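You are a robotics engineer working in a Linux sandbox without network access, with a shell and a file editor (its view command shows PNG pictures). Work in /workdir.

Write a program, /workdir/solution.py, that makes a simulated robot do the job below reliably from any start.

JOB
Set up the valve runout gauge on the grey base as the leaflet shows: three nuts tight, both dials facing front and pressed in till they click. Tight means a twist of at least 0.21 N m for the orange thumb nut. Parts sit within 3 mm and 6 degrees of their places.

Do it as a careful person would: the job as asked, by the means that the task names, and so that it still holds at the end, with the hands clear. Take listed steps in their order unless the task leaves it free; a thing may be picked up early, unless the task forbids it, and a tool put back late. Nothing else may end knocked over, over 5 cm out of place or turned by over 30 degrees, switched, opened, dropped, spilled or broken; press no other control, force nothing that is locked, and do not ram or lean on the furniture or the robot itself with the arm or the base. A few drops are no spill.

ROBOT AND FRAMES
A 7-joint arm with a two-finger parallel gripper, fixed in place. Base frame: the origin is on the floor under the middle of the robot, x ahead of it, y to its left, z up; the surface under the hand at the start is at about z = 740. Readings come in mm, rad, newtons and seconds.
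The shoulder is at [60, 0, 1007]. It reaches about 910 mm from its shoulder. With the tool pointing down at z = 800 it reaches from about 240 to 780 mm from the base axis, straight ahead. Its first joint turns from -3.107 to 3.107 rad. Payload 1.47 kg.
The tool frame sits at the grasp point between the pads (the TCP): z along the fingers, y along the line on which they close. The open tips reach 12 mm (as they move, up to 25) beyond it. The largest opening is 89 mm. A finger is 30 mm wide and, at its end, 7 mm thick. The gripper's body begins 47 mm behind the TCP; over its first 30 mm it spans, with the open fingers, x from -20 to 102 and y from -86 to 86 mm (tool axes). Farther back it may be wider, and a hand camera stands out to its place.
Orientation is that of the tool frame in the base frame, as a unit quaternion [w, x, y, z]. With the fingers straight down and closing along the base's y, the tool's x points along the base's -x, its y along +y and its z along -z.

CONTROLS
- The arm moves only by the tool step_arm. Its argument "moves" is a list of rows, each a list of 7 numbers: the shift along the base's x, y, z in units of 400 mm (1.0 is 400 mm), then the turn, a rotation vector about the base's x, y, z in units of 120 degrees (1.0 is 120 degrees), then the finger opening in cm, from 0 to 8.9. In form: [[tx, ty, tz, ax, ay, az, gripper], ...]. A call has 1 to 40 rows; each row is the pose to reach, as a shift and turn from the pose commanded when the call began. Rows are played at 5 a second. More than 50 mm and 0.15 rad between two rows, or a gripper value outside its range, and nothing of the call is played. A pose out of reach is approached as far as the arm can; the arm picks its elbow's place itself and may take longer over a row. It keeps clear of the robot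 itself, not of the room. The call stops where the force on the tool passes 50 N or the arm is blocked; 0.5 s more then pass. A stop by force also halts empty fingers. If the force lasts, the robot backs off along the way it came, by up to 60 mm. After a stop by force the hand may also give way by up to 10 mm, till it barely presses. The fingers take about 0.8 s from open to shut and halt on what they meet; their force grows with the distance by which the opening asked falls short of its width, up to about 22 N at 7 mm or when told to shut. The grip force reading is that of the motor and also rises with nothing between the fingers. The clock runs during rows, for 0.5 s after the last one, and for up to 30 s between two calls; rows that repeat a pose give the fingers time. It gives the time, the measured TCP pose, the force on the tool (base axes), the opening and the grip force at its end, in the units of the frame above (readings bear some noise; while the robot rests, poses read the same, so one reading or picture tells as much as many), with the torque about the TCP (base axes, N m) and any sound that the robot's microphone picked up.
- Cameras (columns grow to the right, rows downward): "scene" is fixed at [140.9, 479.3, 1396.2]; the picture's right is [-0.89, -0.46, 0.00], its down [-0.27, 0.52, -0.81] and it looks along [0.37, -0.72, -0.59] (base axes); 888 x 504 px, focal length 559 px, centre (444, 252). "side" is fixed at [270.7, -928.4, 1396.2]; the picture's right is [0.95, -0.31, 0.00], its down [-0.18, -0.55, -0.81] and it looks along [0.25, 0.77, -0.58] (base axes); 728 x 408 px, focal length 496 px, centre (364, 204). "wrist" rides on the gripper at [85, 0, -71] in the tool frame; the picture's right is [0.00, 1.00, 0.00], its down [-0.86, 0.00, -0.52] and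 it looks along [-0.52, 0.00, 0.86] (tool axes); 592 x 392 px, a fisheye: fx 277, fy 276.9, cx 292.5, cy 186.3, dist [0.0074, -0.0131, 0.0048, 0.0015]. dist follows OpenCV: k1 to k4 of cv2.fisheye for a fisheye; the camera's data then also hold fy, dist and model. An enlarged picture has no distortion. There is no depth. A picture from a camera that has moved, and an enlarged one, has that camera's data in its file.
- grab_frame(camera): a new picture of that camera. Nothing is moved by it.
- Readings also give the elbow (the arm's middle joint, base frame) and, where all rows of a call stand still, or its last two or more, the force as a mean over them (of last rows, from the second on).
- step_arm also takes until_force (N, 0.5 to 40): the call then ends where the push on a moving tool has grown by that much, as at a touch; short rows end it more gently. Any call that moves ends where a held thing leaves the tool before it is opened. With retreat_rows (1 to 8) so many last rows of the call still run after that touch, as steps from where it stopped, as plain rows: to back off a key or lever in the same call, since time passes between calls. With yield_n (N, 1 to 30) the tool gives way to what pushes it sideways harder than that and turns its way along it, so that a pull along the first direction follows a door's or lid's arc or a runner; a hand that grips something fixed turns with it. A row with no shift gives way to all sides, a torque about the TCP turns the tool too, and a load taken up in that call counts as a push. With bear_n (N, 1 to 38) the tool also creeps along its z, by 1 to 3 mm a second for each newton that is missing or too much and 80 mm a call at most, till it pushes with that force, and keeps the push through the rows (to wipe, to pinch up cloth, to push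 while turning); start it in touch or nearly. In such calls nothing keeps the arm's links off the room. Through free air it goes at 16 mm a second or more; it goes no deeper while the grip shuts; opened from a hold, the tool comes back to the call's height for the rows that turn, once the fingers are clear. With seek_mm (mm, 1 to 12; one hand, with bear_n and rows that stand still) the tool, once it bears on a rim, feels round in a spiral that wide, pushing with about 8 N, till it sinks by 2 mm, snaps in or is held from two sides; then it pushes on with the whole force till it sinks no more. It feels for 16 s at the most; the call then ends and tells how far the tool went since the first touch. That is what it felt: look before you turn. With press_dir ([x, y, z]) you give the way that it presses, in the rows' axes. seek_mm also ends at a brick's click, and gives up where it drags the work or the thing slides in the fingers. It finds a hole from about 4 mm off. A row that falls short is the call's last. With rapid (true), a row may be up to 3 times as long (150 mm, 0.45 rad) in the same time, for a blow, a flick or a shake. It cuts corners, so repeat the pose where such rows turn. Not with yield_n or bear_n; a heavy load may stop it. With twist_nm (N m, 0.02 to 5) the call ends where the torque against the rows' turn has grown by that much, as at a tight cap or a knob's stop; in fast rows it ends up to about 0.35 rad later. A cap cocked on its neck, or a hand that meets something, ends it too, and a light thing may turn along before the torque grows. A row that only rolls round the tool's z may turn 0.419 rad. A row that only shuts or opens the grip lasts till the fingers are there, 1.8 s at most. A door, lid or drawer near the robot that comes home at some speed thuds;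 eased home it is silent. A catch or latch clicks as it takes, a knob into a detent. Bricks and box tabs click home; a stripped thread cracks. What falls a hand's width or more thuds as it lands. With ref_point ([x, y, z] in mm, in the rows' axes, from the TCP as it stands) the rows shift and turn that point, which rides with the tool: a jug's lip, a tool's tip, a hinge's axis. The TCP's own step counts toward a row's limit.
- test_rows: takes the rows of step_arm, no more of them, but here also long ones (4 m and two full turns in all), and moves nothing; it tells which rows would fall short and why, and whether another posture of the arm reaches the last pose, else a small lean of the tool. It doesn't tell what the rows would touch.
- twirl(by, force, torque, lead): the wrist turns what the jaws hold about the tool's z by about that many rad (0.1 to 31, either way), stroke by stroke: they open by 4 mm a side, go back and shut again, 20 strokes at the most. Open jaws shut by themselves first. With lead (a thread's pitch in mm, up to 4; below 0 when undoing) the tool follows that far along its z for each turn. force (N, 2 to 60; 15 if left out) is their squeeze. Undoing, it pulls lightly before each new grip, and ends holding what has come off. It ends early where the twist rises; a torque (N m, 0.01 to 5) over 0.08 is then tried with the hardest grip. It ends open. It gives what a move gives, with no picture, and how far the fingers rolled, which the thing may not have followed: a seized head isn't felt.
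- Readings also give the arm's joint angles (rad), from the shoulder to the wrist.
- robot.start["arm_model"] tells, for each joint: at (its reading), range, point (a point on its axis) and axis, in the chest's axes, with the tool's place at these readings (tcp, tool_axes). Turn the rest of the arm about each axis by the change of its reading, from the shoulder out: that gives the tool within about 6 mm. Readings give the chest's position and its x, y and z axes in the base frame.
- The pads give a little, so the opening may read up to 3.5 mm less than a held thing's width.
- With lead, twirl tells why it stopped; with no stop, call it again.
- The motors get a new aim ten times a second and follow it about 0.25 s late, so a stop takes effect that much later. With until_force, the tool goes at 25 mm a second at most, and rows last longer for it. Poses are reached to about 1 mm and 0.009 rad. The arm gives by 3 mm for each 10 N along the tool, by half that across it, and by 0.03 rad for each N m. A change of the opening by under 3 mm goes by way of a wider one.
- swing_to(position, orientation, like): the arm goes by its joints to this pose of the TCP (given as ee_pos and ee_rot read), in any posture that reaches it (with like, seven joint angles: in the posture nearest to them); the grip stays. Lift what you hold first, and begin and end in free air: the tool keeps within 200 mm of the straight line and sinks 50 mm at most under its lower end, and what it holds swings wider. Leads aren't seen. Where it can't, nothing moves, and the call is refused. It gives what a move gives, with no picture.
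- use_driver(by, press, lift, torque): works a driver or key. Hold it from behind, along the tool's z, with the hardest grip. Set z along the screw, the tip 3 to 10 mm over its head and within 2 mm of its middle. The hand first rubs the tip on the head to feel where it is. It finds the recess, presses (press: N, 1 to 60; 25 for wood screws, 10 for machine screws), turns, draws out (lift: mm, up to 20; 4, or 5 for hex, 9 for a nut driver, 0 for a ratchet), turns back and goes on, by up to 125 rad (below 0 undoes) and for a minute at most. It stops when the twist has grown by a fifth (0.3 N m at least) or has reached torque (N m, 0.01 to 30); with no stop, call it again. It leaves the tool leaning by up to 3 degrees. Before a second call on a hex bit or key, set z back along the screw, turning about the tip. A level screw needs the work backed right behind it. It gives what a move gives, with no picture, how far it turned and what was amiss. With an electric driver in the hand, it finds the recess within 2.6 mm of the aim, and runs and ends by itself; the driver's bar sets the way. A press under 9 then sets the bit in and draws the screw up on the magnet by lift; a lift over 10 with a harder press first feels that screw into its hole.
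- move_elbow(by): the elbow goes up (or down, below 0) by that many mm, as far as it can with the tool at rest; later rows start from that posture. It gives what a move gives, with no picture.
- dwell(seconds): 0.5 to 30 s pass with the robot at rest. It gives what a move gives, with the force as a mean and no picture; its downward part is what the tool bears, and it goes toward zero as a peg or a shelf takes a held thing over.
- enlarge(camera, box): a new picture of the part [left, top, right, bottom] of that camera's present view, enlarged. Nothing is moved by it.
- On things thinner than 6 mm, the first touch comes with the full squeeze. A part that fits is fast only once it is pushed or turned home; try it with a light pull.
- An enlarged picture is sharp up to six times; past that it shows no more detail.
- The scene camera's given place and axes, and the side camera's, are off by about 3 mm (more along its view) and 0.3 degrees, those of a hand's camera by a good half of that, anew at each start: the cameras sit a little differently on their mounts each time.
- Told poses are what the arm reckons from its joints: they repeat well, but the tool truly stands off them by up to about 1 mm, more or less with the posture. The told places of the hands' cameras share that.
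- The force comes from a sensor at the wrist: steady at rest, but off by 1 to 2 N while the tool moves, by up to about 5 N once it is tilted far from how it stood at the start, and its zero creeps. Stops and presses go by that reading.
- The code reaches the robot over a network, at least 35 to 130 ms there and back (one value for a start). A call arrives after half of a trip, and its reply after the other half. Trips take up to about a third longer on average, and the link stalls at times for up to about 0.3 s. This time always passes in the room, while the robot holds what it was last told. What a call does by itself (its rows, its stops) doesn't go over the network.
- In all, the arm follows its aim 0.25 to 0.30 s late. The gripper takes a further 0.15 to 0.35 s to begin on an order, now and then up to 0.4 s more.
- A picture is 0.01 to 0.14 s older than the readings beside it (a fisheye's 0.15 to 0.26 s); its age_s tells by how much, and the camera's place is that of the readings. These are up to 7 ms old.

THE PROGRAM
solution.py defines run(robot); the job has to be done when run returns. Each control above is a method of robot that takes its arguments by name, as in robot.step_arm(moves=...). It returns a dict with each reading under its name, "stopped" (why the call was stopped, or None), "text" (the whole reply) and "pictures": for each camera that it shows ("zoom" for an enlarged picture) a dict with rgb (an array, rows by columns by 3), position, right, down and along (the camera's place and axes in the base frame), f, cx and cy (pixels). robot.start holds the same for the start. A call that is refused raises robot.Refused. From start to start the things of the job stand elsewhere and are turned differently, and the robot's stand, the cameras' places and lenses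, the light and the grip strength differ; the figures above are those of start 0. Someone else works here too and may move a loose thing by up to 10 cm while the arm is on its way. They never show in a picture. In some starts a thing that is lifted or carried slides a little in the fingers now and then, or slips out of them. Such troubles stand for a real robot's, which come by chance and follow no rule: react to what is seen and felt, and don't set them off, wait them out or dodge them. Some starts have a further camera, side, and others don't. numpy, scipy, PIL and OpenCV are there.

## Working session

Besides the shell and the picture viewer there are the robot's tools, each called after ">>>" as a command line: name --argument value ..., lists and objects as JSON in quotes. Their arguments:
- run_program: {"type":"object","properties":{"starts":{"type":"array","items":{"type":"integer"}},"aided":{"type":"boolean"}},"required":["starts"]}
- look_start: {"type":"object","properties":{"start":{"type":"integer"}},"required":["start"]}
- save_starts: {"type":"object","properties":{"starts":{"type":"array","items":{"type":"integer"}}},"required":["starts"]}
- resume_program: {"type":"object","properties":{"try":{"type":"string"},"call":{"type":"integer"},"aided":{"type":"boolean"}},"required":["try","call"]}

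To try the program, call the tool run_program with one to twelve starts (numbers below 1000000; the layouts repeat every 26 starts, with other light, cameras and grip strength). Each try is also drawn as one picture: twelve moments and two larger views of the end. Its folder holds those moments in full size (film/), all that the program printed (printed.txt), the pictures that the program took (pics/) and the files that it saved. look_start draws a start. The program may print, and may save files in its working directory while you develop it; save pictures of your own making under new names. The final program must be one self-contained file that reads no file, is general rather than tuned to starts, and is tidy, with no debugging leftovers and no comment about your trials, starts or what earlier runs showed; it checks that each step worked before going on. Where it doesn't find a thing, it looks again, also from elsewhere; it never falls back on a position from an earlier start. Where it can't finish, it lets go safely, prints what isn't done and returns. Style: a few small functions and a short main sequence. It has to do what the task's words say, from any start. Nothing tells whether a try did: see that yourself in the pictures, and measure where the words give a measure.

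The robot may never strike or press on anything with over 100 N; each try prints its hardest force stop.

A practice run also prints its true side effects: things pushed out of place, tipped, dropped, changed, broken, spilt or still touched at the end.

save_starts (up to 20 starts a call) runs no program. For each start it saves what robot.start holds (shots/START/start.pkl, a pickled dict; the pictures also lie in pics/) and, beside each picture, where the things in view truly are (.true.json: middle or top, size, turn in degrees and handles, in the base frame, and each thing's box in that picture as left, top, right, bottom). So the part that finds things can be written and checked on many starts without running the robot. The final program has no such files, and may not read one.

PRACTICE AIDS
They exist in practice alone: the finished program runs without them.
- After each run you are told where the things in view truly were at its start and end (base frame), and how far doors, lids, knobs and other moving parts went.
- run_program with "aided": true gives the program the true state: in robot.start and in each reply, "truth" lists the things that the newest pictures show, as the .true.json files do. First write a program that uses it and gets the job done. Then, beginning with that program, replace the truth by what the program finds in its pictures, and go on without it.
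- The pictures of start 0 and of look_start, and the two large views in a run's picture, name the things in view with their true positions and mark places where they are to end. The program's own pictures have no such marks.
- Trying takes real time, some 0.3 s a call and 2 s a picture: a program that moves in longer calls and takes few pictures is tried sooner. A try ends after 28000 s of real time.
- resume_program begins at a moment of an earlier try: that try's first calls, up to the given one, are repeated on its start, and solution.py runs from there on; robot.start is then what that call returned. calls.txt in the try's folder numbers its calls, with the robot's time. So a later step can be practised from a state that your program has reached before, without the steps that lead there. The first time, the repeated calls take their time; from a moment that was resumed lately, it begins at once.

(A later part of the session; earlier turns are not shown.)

```bash
cd /workdir; ls; ls src dev; wc -l src/*.py
```

```text
dev
pics
runs
shots
solution.py
src
start0
dev:
brief.py
build.py
crops.py
data.py
draw.py
dv.py
held.pkl
ld.py
lib0.py
lib1.py
m_dev.py
m_gather.py
mk_held.py
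mkscenes.py
mont.py
opt.py
scenes.pkl
shapes0.py
shown.py
src_016
src_018
sub.py
t_c.py
t_cal.py
t_cal2.py
t_cal3.py
t_clut.py
t_col.py
t_conf.py
t_dbg.py
t_hand.py
t_held.py
t_held2.py
t_held3.py
t_hub.py
t_leaf.py
t_lies.py
t_mount.py
t_plan.py
t_room.py
t_search.py
t_show.py
t_show2.py
t_stuck.py
t_survey.py
t_survey2.py
t_tumble.py
t_v.py
t_valve.py
t_valve2.py
t_w.py
x_dragtest.py
x_drop.py

src:
a_geom.py
b_things.py
c_vision.py
c_wsearch.py
d_arm.py
e_plan.py
f_hand.py
g_survey.py
h_work.py
z_main.py
  170 src/a_geom.py
  119 src/b_things.py
  139 src/c_vision.py
  229 src/c_wsearch.py
  124 src/d_arm.py
  271 src/e_plan.py
  135 src/f_hand.py
  124 src/g_survey.py
  302 src/h_work.py
   22 src/z_main.py
 1635 total
```

```bash
cd /workdir; cat src/a_geom.py src/b_things.py
```

```text
"""Builds the valve runout gauge from the loose parts on the bench, in the leaflet's order.

Every thing is a union of convex solids. Its pose is found by fitting the solids' edges to
pictures of the hand camera, on the bench as well as in the hand. Lengths are in mm, poses
are 4 x 4 matrices in the robot's base frame.
"""
import collections
import contextlib
import functools
import itertools
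import math
import re

import cv2
import numpy as np
from scipy.optimize import least_squares
from scipy.spatial import ConvexHull, cKDTree
from scipy.spatial.transform import Rotation

X, Y, Z = np.eye(3)
inv, norm = np.linalg.inv, np.linalg.norm


# ---------------------------------------------------------------- poses and shapes

def shift(*offset):
    T = np.eye(4)
    T[:3, 3] = np.hstack(offset)
    return T


def turn(axis, degrees):
    T = np.eye(4)
    T[:3, :3] = cv2.Rodrigues(np.asarray(axis, float) * math.radians(degrees))[0]
    return T


def apply(T, points):
    return np.asarray(points, float) @ T[:3, :3].T + T[:3, 3]


def rotvec(T):
    return Rotation.from_matrix(T[:3, :3]).as_rotvec()


def nudged(T, delta):
    """T shifted by delta[:3] and turned about its own origin by the vector delta[3:]."""
    moved = shift(T[:3, 3] + delta[:3])
    moved[:3, :3] = cv2.Rodrigues(np.asarray(delta[3:], float))[0] @ T[:3, :3]
    return moved


def difference(A, B):
    """The delta that nudges B into A."""
    return np.r_[A[:3, 3] - B[:3, 3], rotvec(A @ inv(B))]


def box(xs, ys, zs, corner=0):
    """Corner points of a box whose upright edges may be rounded."""
    arc = np.radians(np.arange(0, 91, 15))
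    outline = [(x - sx * corner * (1 - math.cos(a)), y - sy * corner * (1 - math.sin(a)))
               for x, sx in zip(xs, (-1, 1)) for y, sy in zip(ys, (-1, 1)) for a in arc]
    return np.array([(x, y, z) for x, y in outline for z in zs], float)


def slab(outline, ys):
    """Corner points of an outline in x and z that is drawn out along y."""
    return np.array([(x, y, z) for x, z in outline for y in ys], float)


def circle(centre, axis, radius, count=None):
    count = count or (16 if radius < 6 else 32)
    angle = (np.arange(count) + 0.5) * 2 * np.pi / count
    u, v = np.roll(axis, 1), np.roll(axis, 2)
    return centre + radius * (1 + 3.3 / count ** 2) * (
        np.outer(np.cos(angle), u) + np.outer(np.sin(angle), v))


def rod(foot, axis, *profile):
    """Corner points of a turned piece, given as (height, radius) pairs."""
    count = 16 if max(r for _, r in profile) < 6 else 32
    return np.vstack([circle(np.add(foot, h * axis), axis, r, count) for h, r in profile])


def thinned(points, spacing):
    return points[np.unique((points / spacing).round(), axis=0, return_index=True)[1]]


class Shape:
    """Convex solids and circular marks (centre, normal, radius), sampled along their edges.

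    stress tells how much each solid's edges count, where small solids tell the thing from others.
    glint is the width of the highlights on a shiny thing, which aren't edges.
    """

    def __init__(self, solids, marks=(), spacing=2.5, stress=itertools.repeat(1), glint=0.0):
        self.glint = glint
        self.hulls = [ConvexHull(points) for points in solids]
        self.planes = [np.unique(h.equations.round(5), axis=0) for h in self.hulls]
        self.corners = [h.points[h.vertices] for h in self.hulls]
        rows = []
        for hull, factor in zip(self.hulls, stress):
            for a, b, n1, n2 in self.hull_edges(hull):
                count = max(1, round(norm(b - a) / spacing))
                weight, crease = factor * norm(b - a) / count / spacing, n1 @ n2 < 0.8
                rows += [np.r_[a + (b - a) * (k + 0.5) / count, (b - a) / norm(b - a), n1, n2,
                               weight, crease] for k in range(count)]
        rows = np.array(rows)
        rows = rows[sum(self.depth(p, rows[:, :3]) < 0.02 for p in self.planes) < 2]
        for centre, normal, radius in marks:
            points = circle(centre, normal, radius, 16)
            points = centre + (points - centre) * radius / norm(points[0] - centre)
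            rows = np.vstack([rows] + [np.r_[p, np.cross(normal, p - centre) / radius, normal,
                                             normal, 1, 1] for p in points])
        self.points, self.tangents, self.left, self.right = np.split(rows[:, :12], 4, axis=1)
        self.weights, self.creases = rows[:, 12], rows[:, 13] > 0
        self.vertices = np.vstack(self.corners)
        self.centre = (self.vertices.min(0) + self.vertices.max(0)) / 2
        self.radius = norm(self.vertices - self.centre, axis=1).max()
        faces = np.vstack([self.scatter(h.points[corners], 2 * spacing)
                           for h in self.hulls for corners in h.simplices])
        self.skin = np.vstack([thinned(self.points, spacing), thinned(faces, 2 * spacing)])

    @staticmethod
    def scatter(triangle, spacing):
        count = math.ceil(norm(triangle - np.roll(triangle, 1, 0), axis=1).max() / spacing)
        a, b = np.triu_indices(count + 1)
        return np.c_[a, b - a, count - b] @ triangle / count

    @staticmethod
    def hull_edges(hull):
        for i, near in enumerate(hull.neighbors):
            for j in near[near > i]:
                n1, n2 = hull.equations[i, :3], hull.equations[j, :3]
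                if n1 @ n2 < 0.9999:
                    a, b = hull.points[np.intersect1d(hull.simplices[i], hull.simplices[j])]
                    yield a, b, n1, n2

    @staticmethod
    def depth(planes, points):
        return (points @ planes[:, :3].T + planes[:, 3]).max(1)

    def holds(self, points, margin=0.0):
        return np.any([self.depth(planes, points) < margin for planes in self.planes], axis=0)

    def near_sight(self, eye, points):
        rays = (points - eye) / norm(points - eye, axis=1, keepdims=True)
        return (norm(self.centre - eye) ** 2 - (rays @ (self.centre - eye)) ** 2 < self.radius ** 2).any()

    def hides(self, eye, points, margin=-0.1):
        """Whether the shape, grown by margin, lies between eye and each point (own frame)."""
        hidden = np.zeros(len(points), bool)
        for planes in self.planes if self.near_sight(eye, points) else ():
            start = planes[:, :3] @ eye + planes[:, 3] - margin
            slope = (points - eye) @ planes[:, :3].T
            cut = -start / np.where(abs(slope) < 1e-9, 1e-9, slope)
            enter = np.where(slope < 0, cut, 0).max(1)
            leave = np.where(slope >= 0, cut, 1).min(1)
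            hidden |= enter < leave
        return hidden

    def facing(self, eye):
        """Indices of the edge samples that are turned toward eye (own frame)."""
        sight = eye - self.points
        a, b = (sight * self.left).sum(1) > 0, (sight * self.right).sum(1) > 0
        return np.flatnonzero((a != b) | (a & self.creases))

    def outline(self, eye):
        shown = self.facing(eye)
        return shown[~self.hides(eye, self.points[shown])]


# ---------------------------------------------------------------- the things of the job

def pin(x, y, bottom, top, radius, bevel=1.0):
    return rod((x, y, 0), Z, (bottom, radius), (top - bevel, radius), (top, radius - bevel))


def both_halves(outline, ys):
    return [slab([(side * x, z) for x, z in outline], ys) for side in (-1, 1)]


BENCH = 740.0
PLATE = np.vstack([box((-77 + i, 83 - i), (-134 + i, 66 - i), (-d, d - 16), 1.8 - i)
                   for i, d in ((0, 1.75), (0.23, 0.88), (0.88, 0.23), (1.75, 0))])
SHAPES = {
    "base": Shape(
        [PLATE, box((-70, -36), (-32.5, -13.5), (0, 29.7)),
         pin(-63, -23, 29.7, 44, 3), pin(-46, -23, 29.7, 59.5, 4),
         pin(48, 27, 0, 92, 4), pin(69, 27, 0, 83, 3),
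         pin(48, -54, 0, 78, 4), pin(69, -54, 0, 69, 3)]
        + [pin(x, y, 0, 12, 3) for x in (-15, 15) for y in (0, -80, -115)]
        + [pin(x, y, 0, 2, 4.5, 0) for x in (-67, 73) for y in (-124, 56)],
        [((0, y, 0.3), Z, 5) for y in (0, -80, -115)]),
    "leaflet": Shape([apply(turn(Y, 29), box((0, 1.5), (-210, 210), (1, 304)))], spacing=5),
    "holder": Shape([box((-24, 24), (-60, 60), (0, 46), 1.5)],
                    [((0, y, z), Z, r) for y in (-34, 34) for z, r in ((46, 5.6), (45, 4.5))]),
    "rest": Shape([box((-14, 14), (-50, 50), (0, 12))]
                  + [box(xs, ys, (12, 27)) for xs in ((-14, -4), (4, 14))
                     for ys in ((-48, -38), (32, 42))]),
    "vee": Shape(both_halves([(0, 0), (22, 0), (22, 30), (9, 30), (0, 21)], (-7, 7))),
    "stop": Shape([slab([(-22, 0), (22, 0), (22, 24), (10, 38), (-10, 38), (-22, 24)], (-7, 7)),
                   rod((0, 0, 26), Y, (-11.5, 4), (-10.5, 5), (10.5, 5), (11.5, 4))]),
    "valve": Shape([rod((0, 0, 0), Y, (-65, 3.5), (-60, 3.5)), rod((0, 0, 0), Y, (-60, 3.5), (47.5, 3.5)),
                    rod((0, 0, 0), Y, (47.5, 3.5), (55, 6.3)),
                    rod((0, 0, 0), Y, (55, 6.3), (61, 15), (62.6, 18), (63.6, 18), (65, 17))],
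                   stress=(4, 0.6, 1.5, 1), glint=3),
    "roller": Shape([box((-25, 12), (-10, 10), (0, 18), 4.3),
                     box((11, 51), (5.6, 9.1), (6.8, 17)), box((11, 51), (-9.1, -5.6), (6.8, 17)),
                     rod((46, 0, 11), Y, (-4.9, 11), (4.9, 11))],
                    [((x, 0, z), n, r) for x, r in ((0, 4.5), (-17, 3.5))
                     for z, n in ((18, Z), (0, -Z))]),
    "nut": Shape([rod((0, 0, 0), Z, (0, 14), (16, 14))],
                 [((0, 0, 16), Z, 4.2), ((0, 0, 0), -Z, 4.2)]),
    "black": Shape([rod((0, 0, 0), Z, (0, 10), (66, 10))], [((0, 0, 66), Z, 6)]),
    "brass": Shape([rod((0, 0, 0), Z, (0, 10), (52, 10))], [((0, 0, 52), Z, 6)]),
    "arm": Shape([box((-60, 30), (-11, 11), (0, 14), 7)],
                 [((x, 0, z), n, r) for x, r in ((0, 4.5), (21, 3.5)) for z, n in ((14, Z), (0, -Z))]
                 + [((-48, 0, 14), Z, 8), ((-48, 0, 14), Z, 6), ((-48, 0, 0), -Z, 4.5)]),
    "dial": Shape([rod((0, 0, 0), X, (-9, 20.3), (-8.3, 21), (-5, 21)),
                   rod((0, 0, 0), X, (-5, 19.2), (8.2, 19.2)),
                   rod((0, 0, 0), Z, (-25, 7), (-17, 7)), rod((0, 0, 0), Z, (19, 3), (29, 3)),
                   rod((0, 0, 0), Z, (-48.4, 2), (-44.8, 4), (-25, 4)),
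                   rod((0, 0, 0), Z, (-61, 1), (-59, 2), (-48.4, 2))],
                  [((-9, 0, 0), -X, 19.3)], stress=(0.4, 0.4, 1.5, 3, 3, 2)),
}

# Ranges of hue, saturation and brightness, in a picture whose bench has BENCH_COLOUR.
BENCH_COLOUR = (0.62, 0.6, 0.5)
GREY, WOOD = ((-60, 300), (0, 0.13), (0.2, 9)), ((26, 38), (0.27, 0.62), (0.3, 9))
COLOURS = {
    "base": GREY, "leaflet": GREY, "holder": WOOD, "rest": WOOD, "dial": GREY,
    "vee": ((190, 245), (0.15, 1), (0.08, 9)), "arm": ((85, 160), (0.14, 1), (0.1, 9)),
    "stop": ((-15, 16), (0.33, 1), (0.15, 9)), "nut": ((15, 29), (0.42, 1), (0.3, 9)),
    "roller": ((36, 54), (0.42, 1), (0.3, 9)), "brass": ((30, 62), (0.36, 1), (0.2, 9)),
    "black": ((-60, 300), (0, 0.45), (0, 0.48)), "valve": ((-60, 300), (0, 0.3), (0, 0.62))}

# The turns that leave a thing looking the same, and the ways it lies on the bench (usual first).
FLIPS = [np.eye(4), turn(Z, 180)]
SPINS = [turn(Z, angle) for angle in range(0, 360, 30)]
TWINS = {kind: [np.eye(4)] for kind in SHAPES}
TWINS.update(vee=FLIPS, stop=FLIPS, holder=FLIPS, valve=[turn(Y, a) for a in range(0, 360, 30)])
UP, ON_END, SIDES = np.eye(4), turn(Y, 90), [turn(X, 90), turn(X, -90)]
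LYING = {kind: [UP] for kind in SHAPES}
LYING.update(
    vee=[UP, SIDES[0], ON_END, turn(X, 180)], stop=[UP, turn(X, 78), ON_END, turn(X, 180)],
    roller=[UP, *SIDES, turn(Y, 176)], arm=[UP, *SIDES, turn(X, 180)],
    valve=[turn(X, 6.5), turn(X, -90)],
    dial=[ON_END, turn(Y, -90), turn(X, 72), turn(X, -72), turn(Y, 103), turn(Y, -103)])
TUBES = ("nut", "black", "brass")
for name in TUBES:
    TWINS[name], LYING[name] = SPINS, [UP, ON_END]

# Where a thing lies or stands in its wooden keeper.
KEEPERS = {"valve": ("rest", [flip @ shift(0, y, 25) for flip in FLIPS for y in (-5, 0, 5)]),
           "dial": ("holder", [shift(0, y, 71) @ spin for y in (-34, 34) for spin in SPINS])}


def laid(kind, lie, heading=0, spot=(0, 0)):
    """The pose of a thing that lies on the bench with its middle over spot."""
    T = turn(Z, heading) @ lie @ shift(-SHAPES[kind].centre)
    return shift(spot, BENCH - apply(T, SHAPES[kind].vertices)[:, 2].min()) @ T


class Thing:
    def __init__(self, kind, pose):
        self.kind, self.shape, self.pose, self.seated = kind, SHAPES[kind], pose, False

    @property
    def centre(self):
        return apply(self.pose, self.shape.centre)

    @property
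    def skin(self):
        return apply(self.pose, self.shape.skin)

    def overlaps(self, other):
        return (norm(other.centre - self.centre) < 12
                or other.shape.holds(apply(inv(other.pose), self.skin), 1).mean() > 0.15)


# The seats in the leaflet's order: kind, place on the base, and how far the thing slides in.
SEATS = [
    ("stop", (0, -115, 0), 12), ("vee", (0, -80, 0), 12), ("vee", (0, 0, 0), 12),
    ("valve", (0, -38, 26), 10), ("roller", (-46, -23, 29.7), 30), ("nut", (-46, -23, 47.7), 12),
    ("black", (48, 27, 0), 92), ("brass", (48, -54, 0), 78),
    ("arm", (48, -54, 52), 26), ("arm", (48, 27, 66), 26),
    ("nut", (48, -54, 66), 12), ("nut", (48, 27, 80), 12),
    ("dial", (0, -54, 91), 36), ("dial", (0, 27, 105), 36)]
```

```bash
cd /workdir; cat src/c_vision.py src/c_wsearch.py
```

```text
# ---------------------------------------------------------------- pictures

class View:
    """An undistorted picture of the hand camera, with the hand's pose and gap at that time."""

    def __init__(self, picture, tool, gap, mount_error, balance=None):
        rgb = cv2.GaussianBlur(picture["rgb"].astype(np.float32), (0, 0), 1.0)
        self.log, self.size = np.log(rgb + 25), np.array(rgb.shape[1::-1])
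        self.f, self.centre = picture["f"], np.array([picture["cx"], picture["cy"]]) - 0.5
        self.told = shift(picture["position"])
        axes = np.column_stack([picture[k] for k in ("right", "down", "along")])
        self.told[:3, :3] = Rotation.from_matrix(axes).as_matrix()
        self.pose, self.tool, self.hand = self.told @ mount_error, tool, (fingers(round(gap)), tool)
        self.clear = ~self.silhouette(*self.hand, grown=4)
        self.balance = np.median(rgb[self.clear], axis=0) if balance is None else balance
        self.hsv = cv2.cvtColor((rgb / self.balance * BENCH_COLOUR).astype(np.float32), cv2.COLOR_RGB2HSV)
        self.hsv[..., 0] = (self.hsv[..., 0] + 60) % 360 - 60
        self.hsv[..., 2] /= np.percentile(self.hsv[..., 2][self.clear], 75)

    def project(self, points):
        local = apply(inv(self.pose), points)
        depth = np.maximum(local[..., 2:], 1)
        return self.centre + self.f * local[..., :2] / depth, depth[..., 0]

    def on_level(self, pixels, height):
        """The points at that height which show at the pixels."""
        rays = np.c_[(pixels - self.centre) / self.f, np.ones(len(pixels))] @ self.pose[:3, :3].T
        return self.pose[:3, 3] + rays * (height - self.pose[2, 3]) / np.minimum(rays[:, 2:], -0.05)

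    def shows(self, pixels):
        """Whether the pixels lie in the picture and beside the hand."""
        inside = ((pixels > 2) & (pixels < self.size - 3)).all(-1)
        return inside & self.at(self.clear, pixels)

    def at(self, image, pixels):
        u, v = np.moveaxis(np.clip(pixels + 0.5, 0, self.size - 1).astype(int), -1, 0)
        return image[v, u]

    def silhouette(self, shape, T, grown=0):
        mask = np.zeros(self.size[::-1], np.uint8)
        for corners in shape.corners:
            pixels = np.clip(self.project(apply(T, corners))[0], -9000, 9000)
            cv2.fillConvexPoly(mask, cv2.convexHull(pixels.round().astype(np.int32)), 1)
        return cv2.dilate(mask, np.ones((2 * grown + 1,) * 2)) > 0

    def coloured(self, colour):
        return (cv2.inRange(self.hsv, *np.transpose(colour)) > 0) & self.clear

    def edge_maps(self):
        """For eight directions: how well an edge across that direction shows near each pixel."""
        small = cv2.resize(self.log, None, fx=0.5, fy=0.5, interpolation=cv2.INTER_AREA)
        gy, gx = np.gradient(small, axis=(0, 1))
        twice = ((gx + 1j * gy) ** 2).sum(2)
        slope = np.sqrt(abs(twice))
        strength = np.clip((slope - 0.025) / (slope + 0.05), 0, 1)
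        maps = [strength * np.clip(np.cos(np.angle(twice) - k * np.pi / 4), 0, 1) for k in range(8)]
        return np.array([cv2.GaussianBlur(cv2.dilate(m.astype(np.float32), np.ones((3, 3))), (0, 0), 1)
                         for m in maps])


def sample(image, pixels):
    pixels = pixels.astype(np.float32)
    return cv2.remap(image, pixels[..., 0], pixels[..., 1], cv2.INTER_LINEAR,
                     borderMode=cv2.BORDER_REPLICATE)


def edge_offsets(view, shape, T, reach, blockers):
    """Searches the picture across each visible edge sample, for reach mm to both sides.

    Returns per sample: how a nudge of T moves it across its edge, the offsets and strengths
    of the picture's edges there, its weight and the size of a pixel.
    """
    eye = view.pose[:3, 3]
    shown = shape.outline(apply(inv(T), eye))
    points = apply(T, shape.points[shown])
    pixels = view.project(points)[0]
    keep = ((pixels > 2) & (pixels < view.size - 3)).all(1)
    for other, place in [view.hand, *blockers]:
        keep[keep] = ~other.hides(apply(inv(place), eye), apply(inv(place), points[keep]), 0.3)
    shown, points = shown[keep], points[keep]
    if len(shown) < 8:
        return None
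    tangents = shape.tangents[shown] @ T[:3, :3].T
    across = np.cross(tangents, points - eye)
    seen_length = norm(across, axis=1) / norm(points - eye, axis=1)
    across /= norm(across, axis=1, keepdims=True)
    pixels, depth = view.project(points)
    along = view.project(points + tangents * 0.1)[0] - pixels
    normal = along[:, ::-1] * (1, -1) / (norm(along, axis=1, keepdims=True) + 1e-9)
    pixel = 0.1 / ((view.project(points + across * 0.1)[0] - pixels) * normal).sum(1)
    size = np.median(abs(pixel))
    count = int(np.clip((reach + shape.glint) / size, 3, 60)) + 2
    steps = np.arange(-count, count + 1)
    lines = pixels[:, None] + steps[:, None] * normal[:, None]
    beside = normal[:, None, ::-1] * (1.5, -1.5)
    profile = sum(sample(view.log, lines + k * beside) for k in (-1, 0, 1)) / 3
    if shape.glint:
        profile = cv2.morphologyEx(profile, cv2.MORPH_OPEN, np.ones((1, 2 * round(shape.glint / 2 / size) + 1)))
    slope = norm(profile[:, 2:] - profile[:, :-2], axis=2) / 2
    a, b, c = slope[:, :-2], slope[:, 1:-1], slope[:, 2:]
    peak = (b > a) & (b >= c)
    offsets = steps[2:-2] + np.where(peak, (a - c) / np.minimum(2 * (a - 2 * b + c), -1e-9), 0)
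    strength = peak * np.clip((b - 0.012) / (b + 0.03), 0, 1)
    motion = np.c_[across, np.cross(points - T[:3, 3], across)]
    return motion, offsets * pixel[:, None], strength, shape.weights[shown] * seen_length, abs(pixel)


def fit(shape, guess, views, spread, blockers=(), reaches=(5, 2.5, 1.2, 0.8), axes=np.eye(4)):
    """Moves the shape from guess till its edges lie on those of the pictures.

    spread holds how far it may shift along (mm) and turn about (degrees) the given axes.
    Returns the pose and the share of its visible edges that the pictures bear out, with an
    allowance for a shiny thing, whose outline mirrors its surroundings.
    """
    frame = np.kron(np.eye(2), axes[:3, :3])
    prior = frame @ np.diag(np.r_[spread[:3], np.radians(spread[3:])] ** -2.0) @ frame.T
    T, share = guess, 0.0
    for reach in reaches:
        found = [f for f in (edge_offsets(v, shape, T, reach, blockers) for v in views) if f]
        if not found:
            return guess, 0.0
        away, delta = difference(T, guess), np.zeros(6)
        for blur in np.linspace(0.6, 0.25, 6) * reach:
            matrix, vector, borne = prior.copy(), -prior @ away, []
            for motion, offsets, strength, weight, pixel in found:
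                width = np.maximum(1.2 * pixel, max(blur, 0.3 + shape.glint / 10))[:, None]
                odds = strength * np.exp(-0.5 * ((offsets - (motion @ delta)[:, None]) / width) ** 2)
                total = odds.sum(1) + 1e-9
                support = total / (total + 0.15)
                trust = weight * support / (3 * width[:, 0]) ** 2
                matrix += motion.T @ (motion * trust[:, None])
                vector += motion.T @ (trust * (odds * offsets).sum(1) / total)
                borne.append((weight @ np.minimum(total / 0.3, 1), weight.sum()))
            delta = np.linalg.solve(matrix, vector)
        T, share = nudged(T, delta), np.divide(*np.sum(borne, axis=0))
    return T, share * (1 + shape.glint / 18)


# ---------------------------------------------------------------- finding things

FLAT, PROPPED = (5, 5, 0.3, 0.3, 0.3, 6), (5, 5, 6, 10, 10, 8)
SOCKETS = {("dial", "holder"), ("dial", "arm")}
# How a thing is taken to lie: as it is laid out, on any of its sides, or as it may have fallen.
USUAL, ANY_SIDE, ANYHOW = range(3)
Clues = collections.namedtuple("Clues", "mask edges")


def ranked(pairs):
    return sorted(pairs, key=lambda pair: -pair[0])


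def headings(kind, T, count):
    """The pose T turned to count headings, less those that look alike."""
    angles = np.arange(count) * 360 / count
    for twin in TWINS[kind][1:]:
        spin = T @ twin @ inv(T)
        if spin[2, 2] > 0.999:
            angles = angles[angles < (179.9 if spin[0, 0] < -0.999 else 1)]
    return [turn(Z, angle) @ T for angle in angles]


def any_lies(kind):
    """Turns that bring each side and each corner of a thing to the top; the long valve only tilts."""
    if kind == "valve":
        return [turn(X, pitch) for pitch in range(-30, 31, 10)]
    if kind in TUBES:
        return [turn(X, pitch) for pitch in range(0, 91, 18)]
    lies = []
    for pitch, spin in itertools.product(range(-90, 91, 30), range(0, 360, 30)):
        lie = turn(X, pitch) @ turn(Y, spin)
        if all((lie @ twin)[2] @ old[2] < 0.92 for old in lies for twin in TWINS[kind]):
            lies.append(lie)
    return lies


def templates(kind, manner):
    """Poses in which a thing of the kind may lie over the origin."""
    if manner == ANYHOW:
        lies = [shift(0, 0, BENCH + 39) @ lie @ shift(-SHAPES[kind].centre) for lie in any_lies(kind)]
    else:
        lies = [laid(kind, lie) for lie in LYING[kind][:1 if manner == USUAL and kind != "dial" else None]]
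        lies += [shift(0, 0, BENCH + 25)] if kind == "valve" else []
    return [T for lie in lies for T in headings(kind, lie, 4 * math.ceil(SHAPES[kind].radius / 5))]


def template_scores(view, shape, T, spots, clues):
    """How well the picture fits the shape at the pose T, shifted to each of the spots."""
    middle = shift(spots.mean(0)) @ T
    shown = shape.facing(apply(inv(middle), view.pose[:3, 3]))
    length = np.cumsum(shape.weights[shown])
    shown = shown[np.searchsorted(length, np.linspace(0.3, length[-1] - 0.3, 48))]
    edge = apply(middle, shape.points[shown])
    along = view.project(edge + shape.tangents[shown] @ T[:3, :3].T)[0] - view.project(edge)[0]
    direction = np.round(np.arctan2(along[:, 0], -along[:, 1]) * 8 / np.pi).astype(int) % 8
    core = apply(T, 0.3 * shape.centre + 0.7 * shape.skin[::len(shape.skin) // 12])
    scores = view.at(clues.mask, view.project(core + spots[:, None])[0]).mean(1) ** 0.5
    good = scores > 0.55
    pixels = view.project(apply(T, shape.points[shown]) + spots[good, None])[0]
    u, v = np.moveaxis(np.clip(pixels / 2 + 0.25, 0, view.size // 2 - 1).astype(int), -1, 0)
    scores[good] *= np.where(view.shows(pixels), clues.edges[direction, v, u], 0.15).mean(1)
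    return scores * good


def unexplained(kind, view, known, manner):
    """The pixels that have the kind's colour and the picture's edges, less those of the known things."""
    mask, lines = view.coloured(COLOURS[kind]), np.zeros(view.edge_maps.shape[1:], np.uint8)
    for thing in known:
        bears = {"rest": USUAL, "base": ANY_SIDE}.get(thing.kind, ANYHOW if thing.seated else math.inf)
        if manner < bears or thing.kind == kind:
            mask &= ~view.silhouette(thing.shape, thing.pose, 1)
        shown = thing.shape.outline(apply(inv(thing.pose), view.pose[:3, 3])) if manner != USUAL else []
        pixels = view.project(apply(thing.pose, thing.shape.points[shown]))[0]
        u, v = (pixels[view.shows(pixels)] / 2 + 0.25).astype(int).T
        lines[v, u] = 1
    return Clues(mask, view.edge_maps * np.where(cv2.dilate(lines, np.ones((5, 5))), np.float32(0.4), 1))


def tiles(shape, height, view, mask):
    """Spots of the bench over which the shape's middle may be, in groups that lie close together."""
    step = max(2.5, shape.radius / 25)
    seeds = cv2.morphologyEx(mask.astype(np.uint8), cv2.MORPH_OPEN, np.ones((2, 2)))
    spots = view.on_level(np.argwhere(cv2.dilate(seeds, np.ones((7, 7)))[::2, ::2])[:, ::-1] * 2, height)
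    spots = spots[(spots[:, 0] > 270) & (spots[:, 0] < 930)]
    spots = np.unique((spots / step).round() * (step, step, 0), axis=0)
    groups = np.unique(spots // (32 * step), axis=0, return_inverse=True)[1].ravel()
    return [spots[groups == group] for group in set(groups) if sum(groups == group) > 8]


def best_spot(shape, T, spots, views, clues):
    """The best score of the shape at T shifted to one of the spots, and that pose."""
    scores = np.sort([template_scores(view, shape, T, spots, clues[view]) for view in views], axis=0)
    scores = scores[len(views) // 3:].mean(0)
    return scores.max(), shift(spots[scores.argmax()]) @ T


def guesses(kind, clues, manner):
    """Scored poses at which the views, by their clues, may show a thing of the kind."""
    shape, poses = SHAPES[kind], templates(kind, manner)
    height = apply(poses[0], shape.centre)[2]
    for view in clues:
        for spots in tiles(shape, height, view, clues[view].mask):
            near = best_views(clues, spots.mean(0) + height * Z, 4)
            flat = (best_spot(shape, T, spots, [view], clues) for T in poses)
            if manner != ANYHOW:
                yield from flat
            elif len(near) > 1 and view in near[-2:]:
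                for _, T in ranked(flat)[:25]:
                    sight = view.pose[:3, 3] - apply(T, shape.centre)
                    line_of_sight = np.outer(np.arange(-36, 80, 3), sight / sight[2])
                    yield best_spot(shape, T, line_of_sight, near, clues)


def solids(things):
    return [(thing.shape, thing.pose) for thing in things]


def crossing(kind, T, known):
    """The share of a thing at T that would lie inside the known things."""
    skin, centre = apply(T, SHAPES[kind].skin[::5]), apply(T, SHAPES[kind].centre)
    return sum(other.shape.holds(apply(inv(other.pose), skin), -1.5).mean() for other in known
               if norm(other.centre - centre) < other.shape.radius + SHAPES[kind].radius
               and (kind, other.kind) not in SOCKETS)


def colour_match(kind, T, views, known):
    """How far a thing at T would have its colour, where the views show it."""
    shape, matches = SHAPES[kind], []
    core = apply(T, 0.25 * shape.centre + 0.75 * shape.skin[::5])
    for view in views:
        points = core
        for other, place in solids(known):
            points = points[~other.hides(apply(inv(place), view.pose[:3, 3]), apply(inv(place), points))]
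        pixels = view.project(points)[0]
        matches += list(view.at(view.coloured(COLOURS[kind]), pixels[view.shows(pixels)]))
    enough = 0.22 if kind in ("valve", "dial", "brass") else 0.5
    return min(1, sum(matches) / max(len(matches), len(core) / 2) / enough)


def wrong_side(T, views):
    """The share of the views in which a dial at T shows its other side: only the face has a hub."""
    wrong = []
    for view in views:
        sight = apply(inv(T), view.pose[:3, 3])
        rings = [circle(8.4 * np.sign(sight[0]) * X, X, radius) for radius in (0.6, 1.4, 4.5)]
        pixels = view.project(apply(T, rings))[0]
        if abs(sight[0]) > 0.4 * norm(sight) and view.shows(pixels).all():
            light = sample(view.log, pixels).mean(2)
            wrong.append((np.percentile(light[2], 15) - light[:2].min() > 0.09) != (sight[0] < 0))
    return np.mean(wrong or 0)


def judge(kind, T, views, known, spread, reaches=(5, 2.5, 1.2, 0.8)):
    """Fits a thing of the kind from the guess T; returns how sure it is and its pose."""
    T, share = fit(SHAPES[kind], T, views, spread, solids(known), reaches)
    sunk = max(0, BENCH - 1.5 - apply(T, SHAPES[kind].vertices)[:, 2].min())
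    flaws = 3 * crossing(kind, T, known) + sunk / 20 + (0.3 * wrong_side(T, views) if kind == "dial" else 0)
    return share * colour_match(kind, T, views, known) ** 0.5 - flaws, T


def propped(kind, sure, T, views, known):
    """Tries whether a thing that fits poorly as it lies at T is propped up on something."""
    shape, centre = SHAPES[kind], shift(apply(T, SHAPES[kind].centre))
    if not 0.3 < sure < 0.9:
        return sure, T
    level = np.delete(T[:3, :3].T, abs(T[2, :3]).argmax(), axis=0)
    sight = np.mean([view.pose[:3, 3] for view in views], axis=0) - centre[:3, 3]
    tries = []
    for axis, nearer in itertools.product((0 * Z, *level, *-level), (0, 10) if len(views) > 1 else (0,)):
        tilted = shift(nearer * sight / sight[2]) @ centre @ turn(axis, 14) @ inv(centre) @ T
        rise = max(0, BENCH - apply(tilted, shape.vertices)[:, 2].min())
        tries.append(judge(kind, shift(0, 0, rise) @ tilted, views, known, PROPPED))
    best, pose = ranked(tries)[0]
    return propped(kind, best - 0.04, pose, views, known) if best > sure + 0.06 else (sure, T)


def best_views(views, point, count=3):
    """The views that show the point best."""
    def worth(view):
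        pixel, depth = view.project(point)
        return view.f / depth * (1.5 - abs(pixel - view.centre).max() / view.centre[0])
    return sorted((v for v in views if v.shows(v.project(point)[0])), key=worth)[-count:]


def search(kind, views, known, manner=USUAL):
    """Fits of things of the kind that aren't known yet, as (sureness, pose), the best first."""
    shape, tried, found = SHAPES[kind], [], []
    marks = shape.vertices[::max(1, len(shape.vertices) // 8)]
    clues = {view: unexplained(kind, view, known, manner) for view in views}
    for score, T in ranked(guesses(kind, clues, manner)):
        if len(found) == (24 if manner == ANYHOW else 12) or score < 0.15:
            break
        if all(abs(apply(T, marks) - old).max() > 14 for old in tried) and crossing(kind, T, known) < 0.2:
            tried += [apply(T @ twin, marks) for twin in TWINS[kind]]
            near = best_views(views, apply(T, shape.centre))
            if manner == ANYHOW:
                T = fit(shape, T, near, PROPPED, solids(known), (8, 5, 3))[0]
            found.append(judge(kind, T, near, known, PROPPED if manner == ANYHOW else FLAT))
    return ranked(found)


def find_leaflet(base, views):
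    """The leaflet leans against the wall, somewhere behind the base."""
    places = [base.pose @ shift(x, y, -16) for x in (100, 120) for y in range(-200, 201, 20)]
    fits = [fit(SHAPES["leaflet"], T, views, (10, 10, 0.3, 0.3, 1, 2), reaches=(12, 6, 3, 1.5)) for T in places]
    return Thing("leaflet", max(fits, key=lambda f: f[1])[0])


def calibrate(base, views):
    """Finds how the hand camera sits off its told place, from views of the base from several sides."""
    middle, sightings = shift(base.shape.centre), {}
    for view in views:
        pose, share = fit(base.shape, base.pose, [view], (7, 7, 7, 1, 1, 1), reaches=(14, 9, 5, 2.5, 1.2, 0.8))
        if share > 0.75:
            sightings[view] = inv(view.pose) @ pose @ middle

    def misfits(guess):
        mount, pose = nudged(np.eye(4), guess[:6]), nudged(base.pose, guess[6:])
        misses = [difference(view.told @ mount @ seen, pose @ middle) for view, seen in sightings.items()]
        return np.r_[np.ravel(np.reshape(misses, (-1, 6)) / np.repeat([0.6, 0.005], 3)),
                     guess[:6] / (2.5, 2.5, 4, 0.003, 0.003, 0.003), guess[6:] / (50, 50, 50, 1, 1, 1),
                     (pose[2, 3] - BENCH - 16) / 0.3, pose[2, :2] / 0.0005]

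    best = least_squares(misfits, np.zeros(12), loss="soft_l1", x_scale="jac").x
    base.pose = nudged(base.pose, best[6:])
    return nudged(np.eye(4), best[:6])
```

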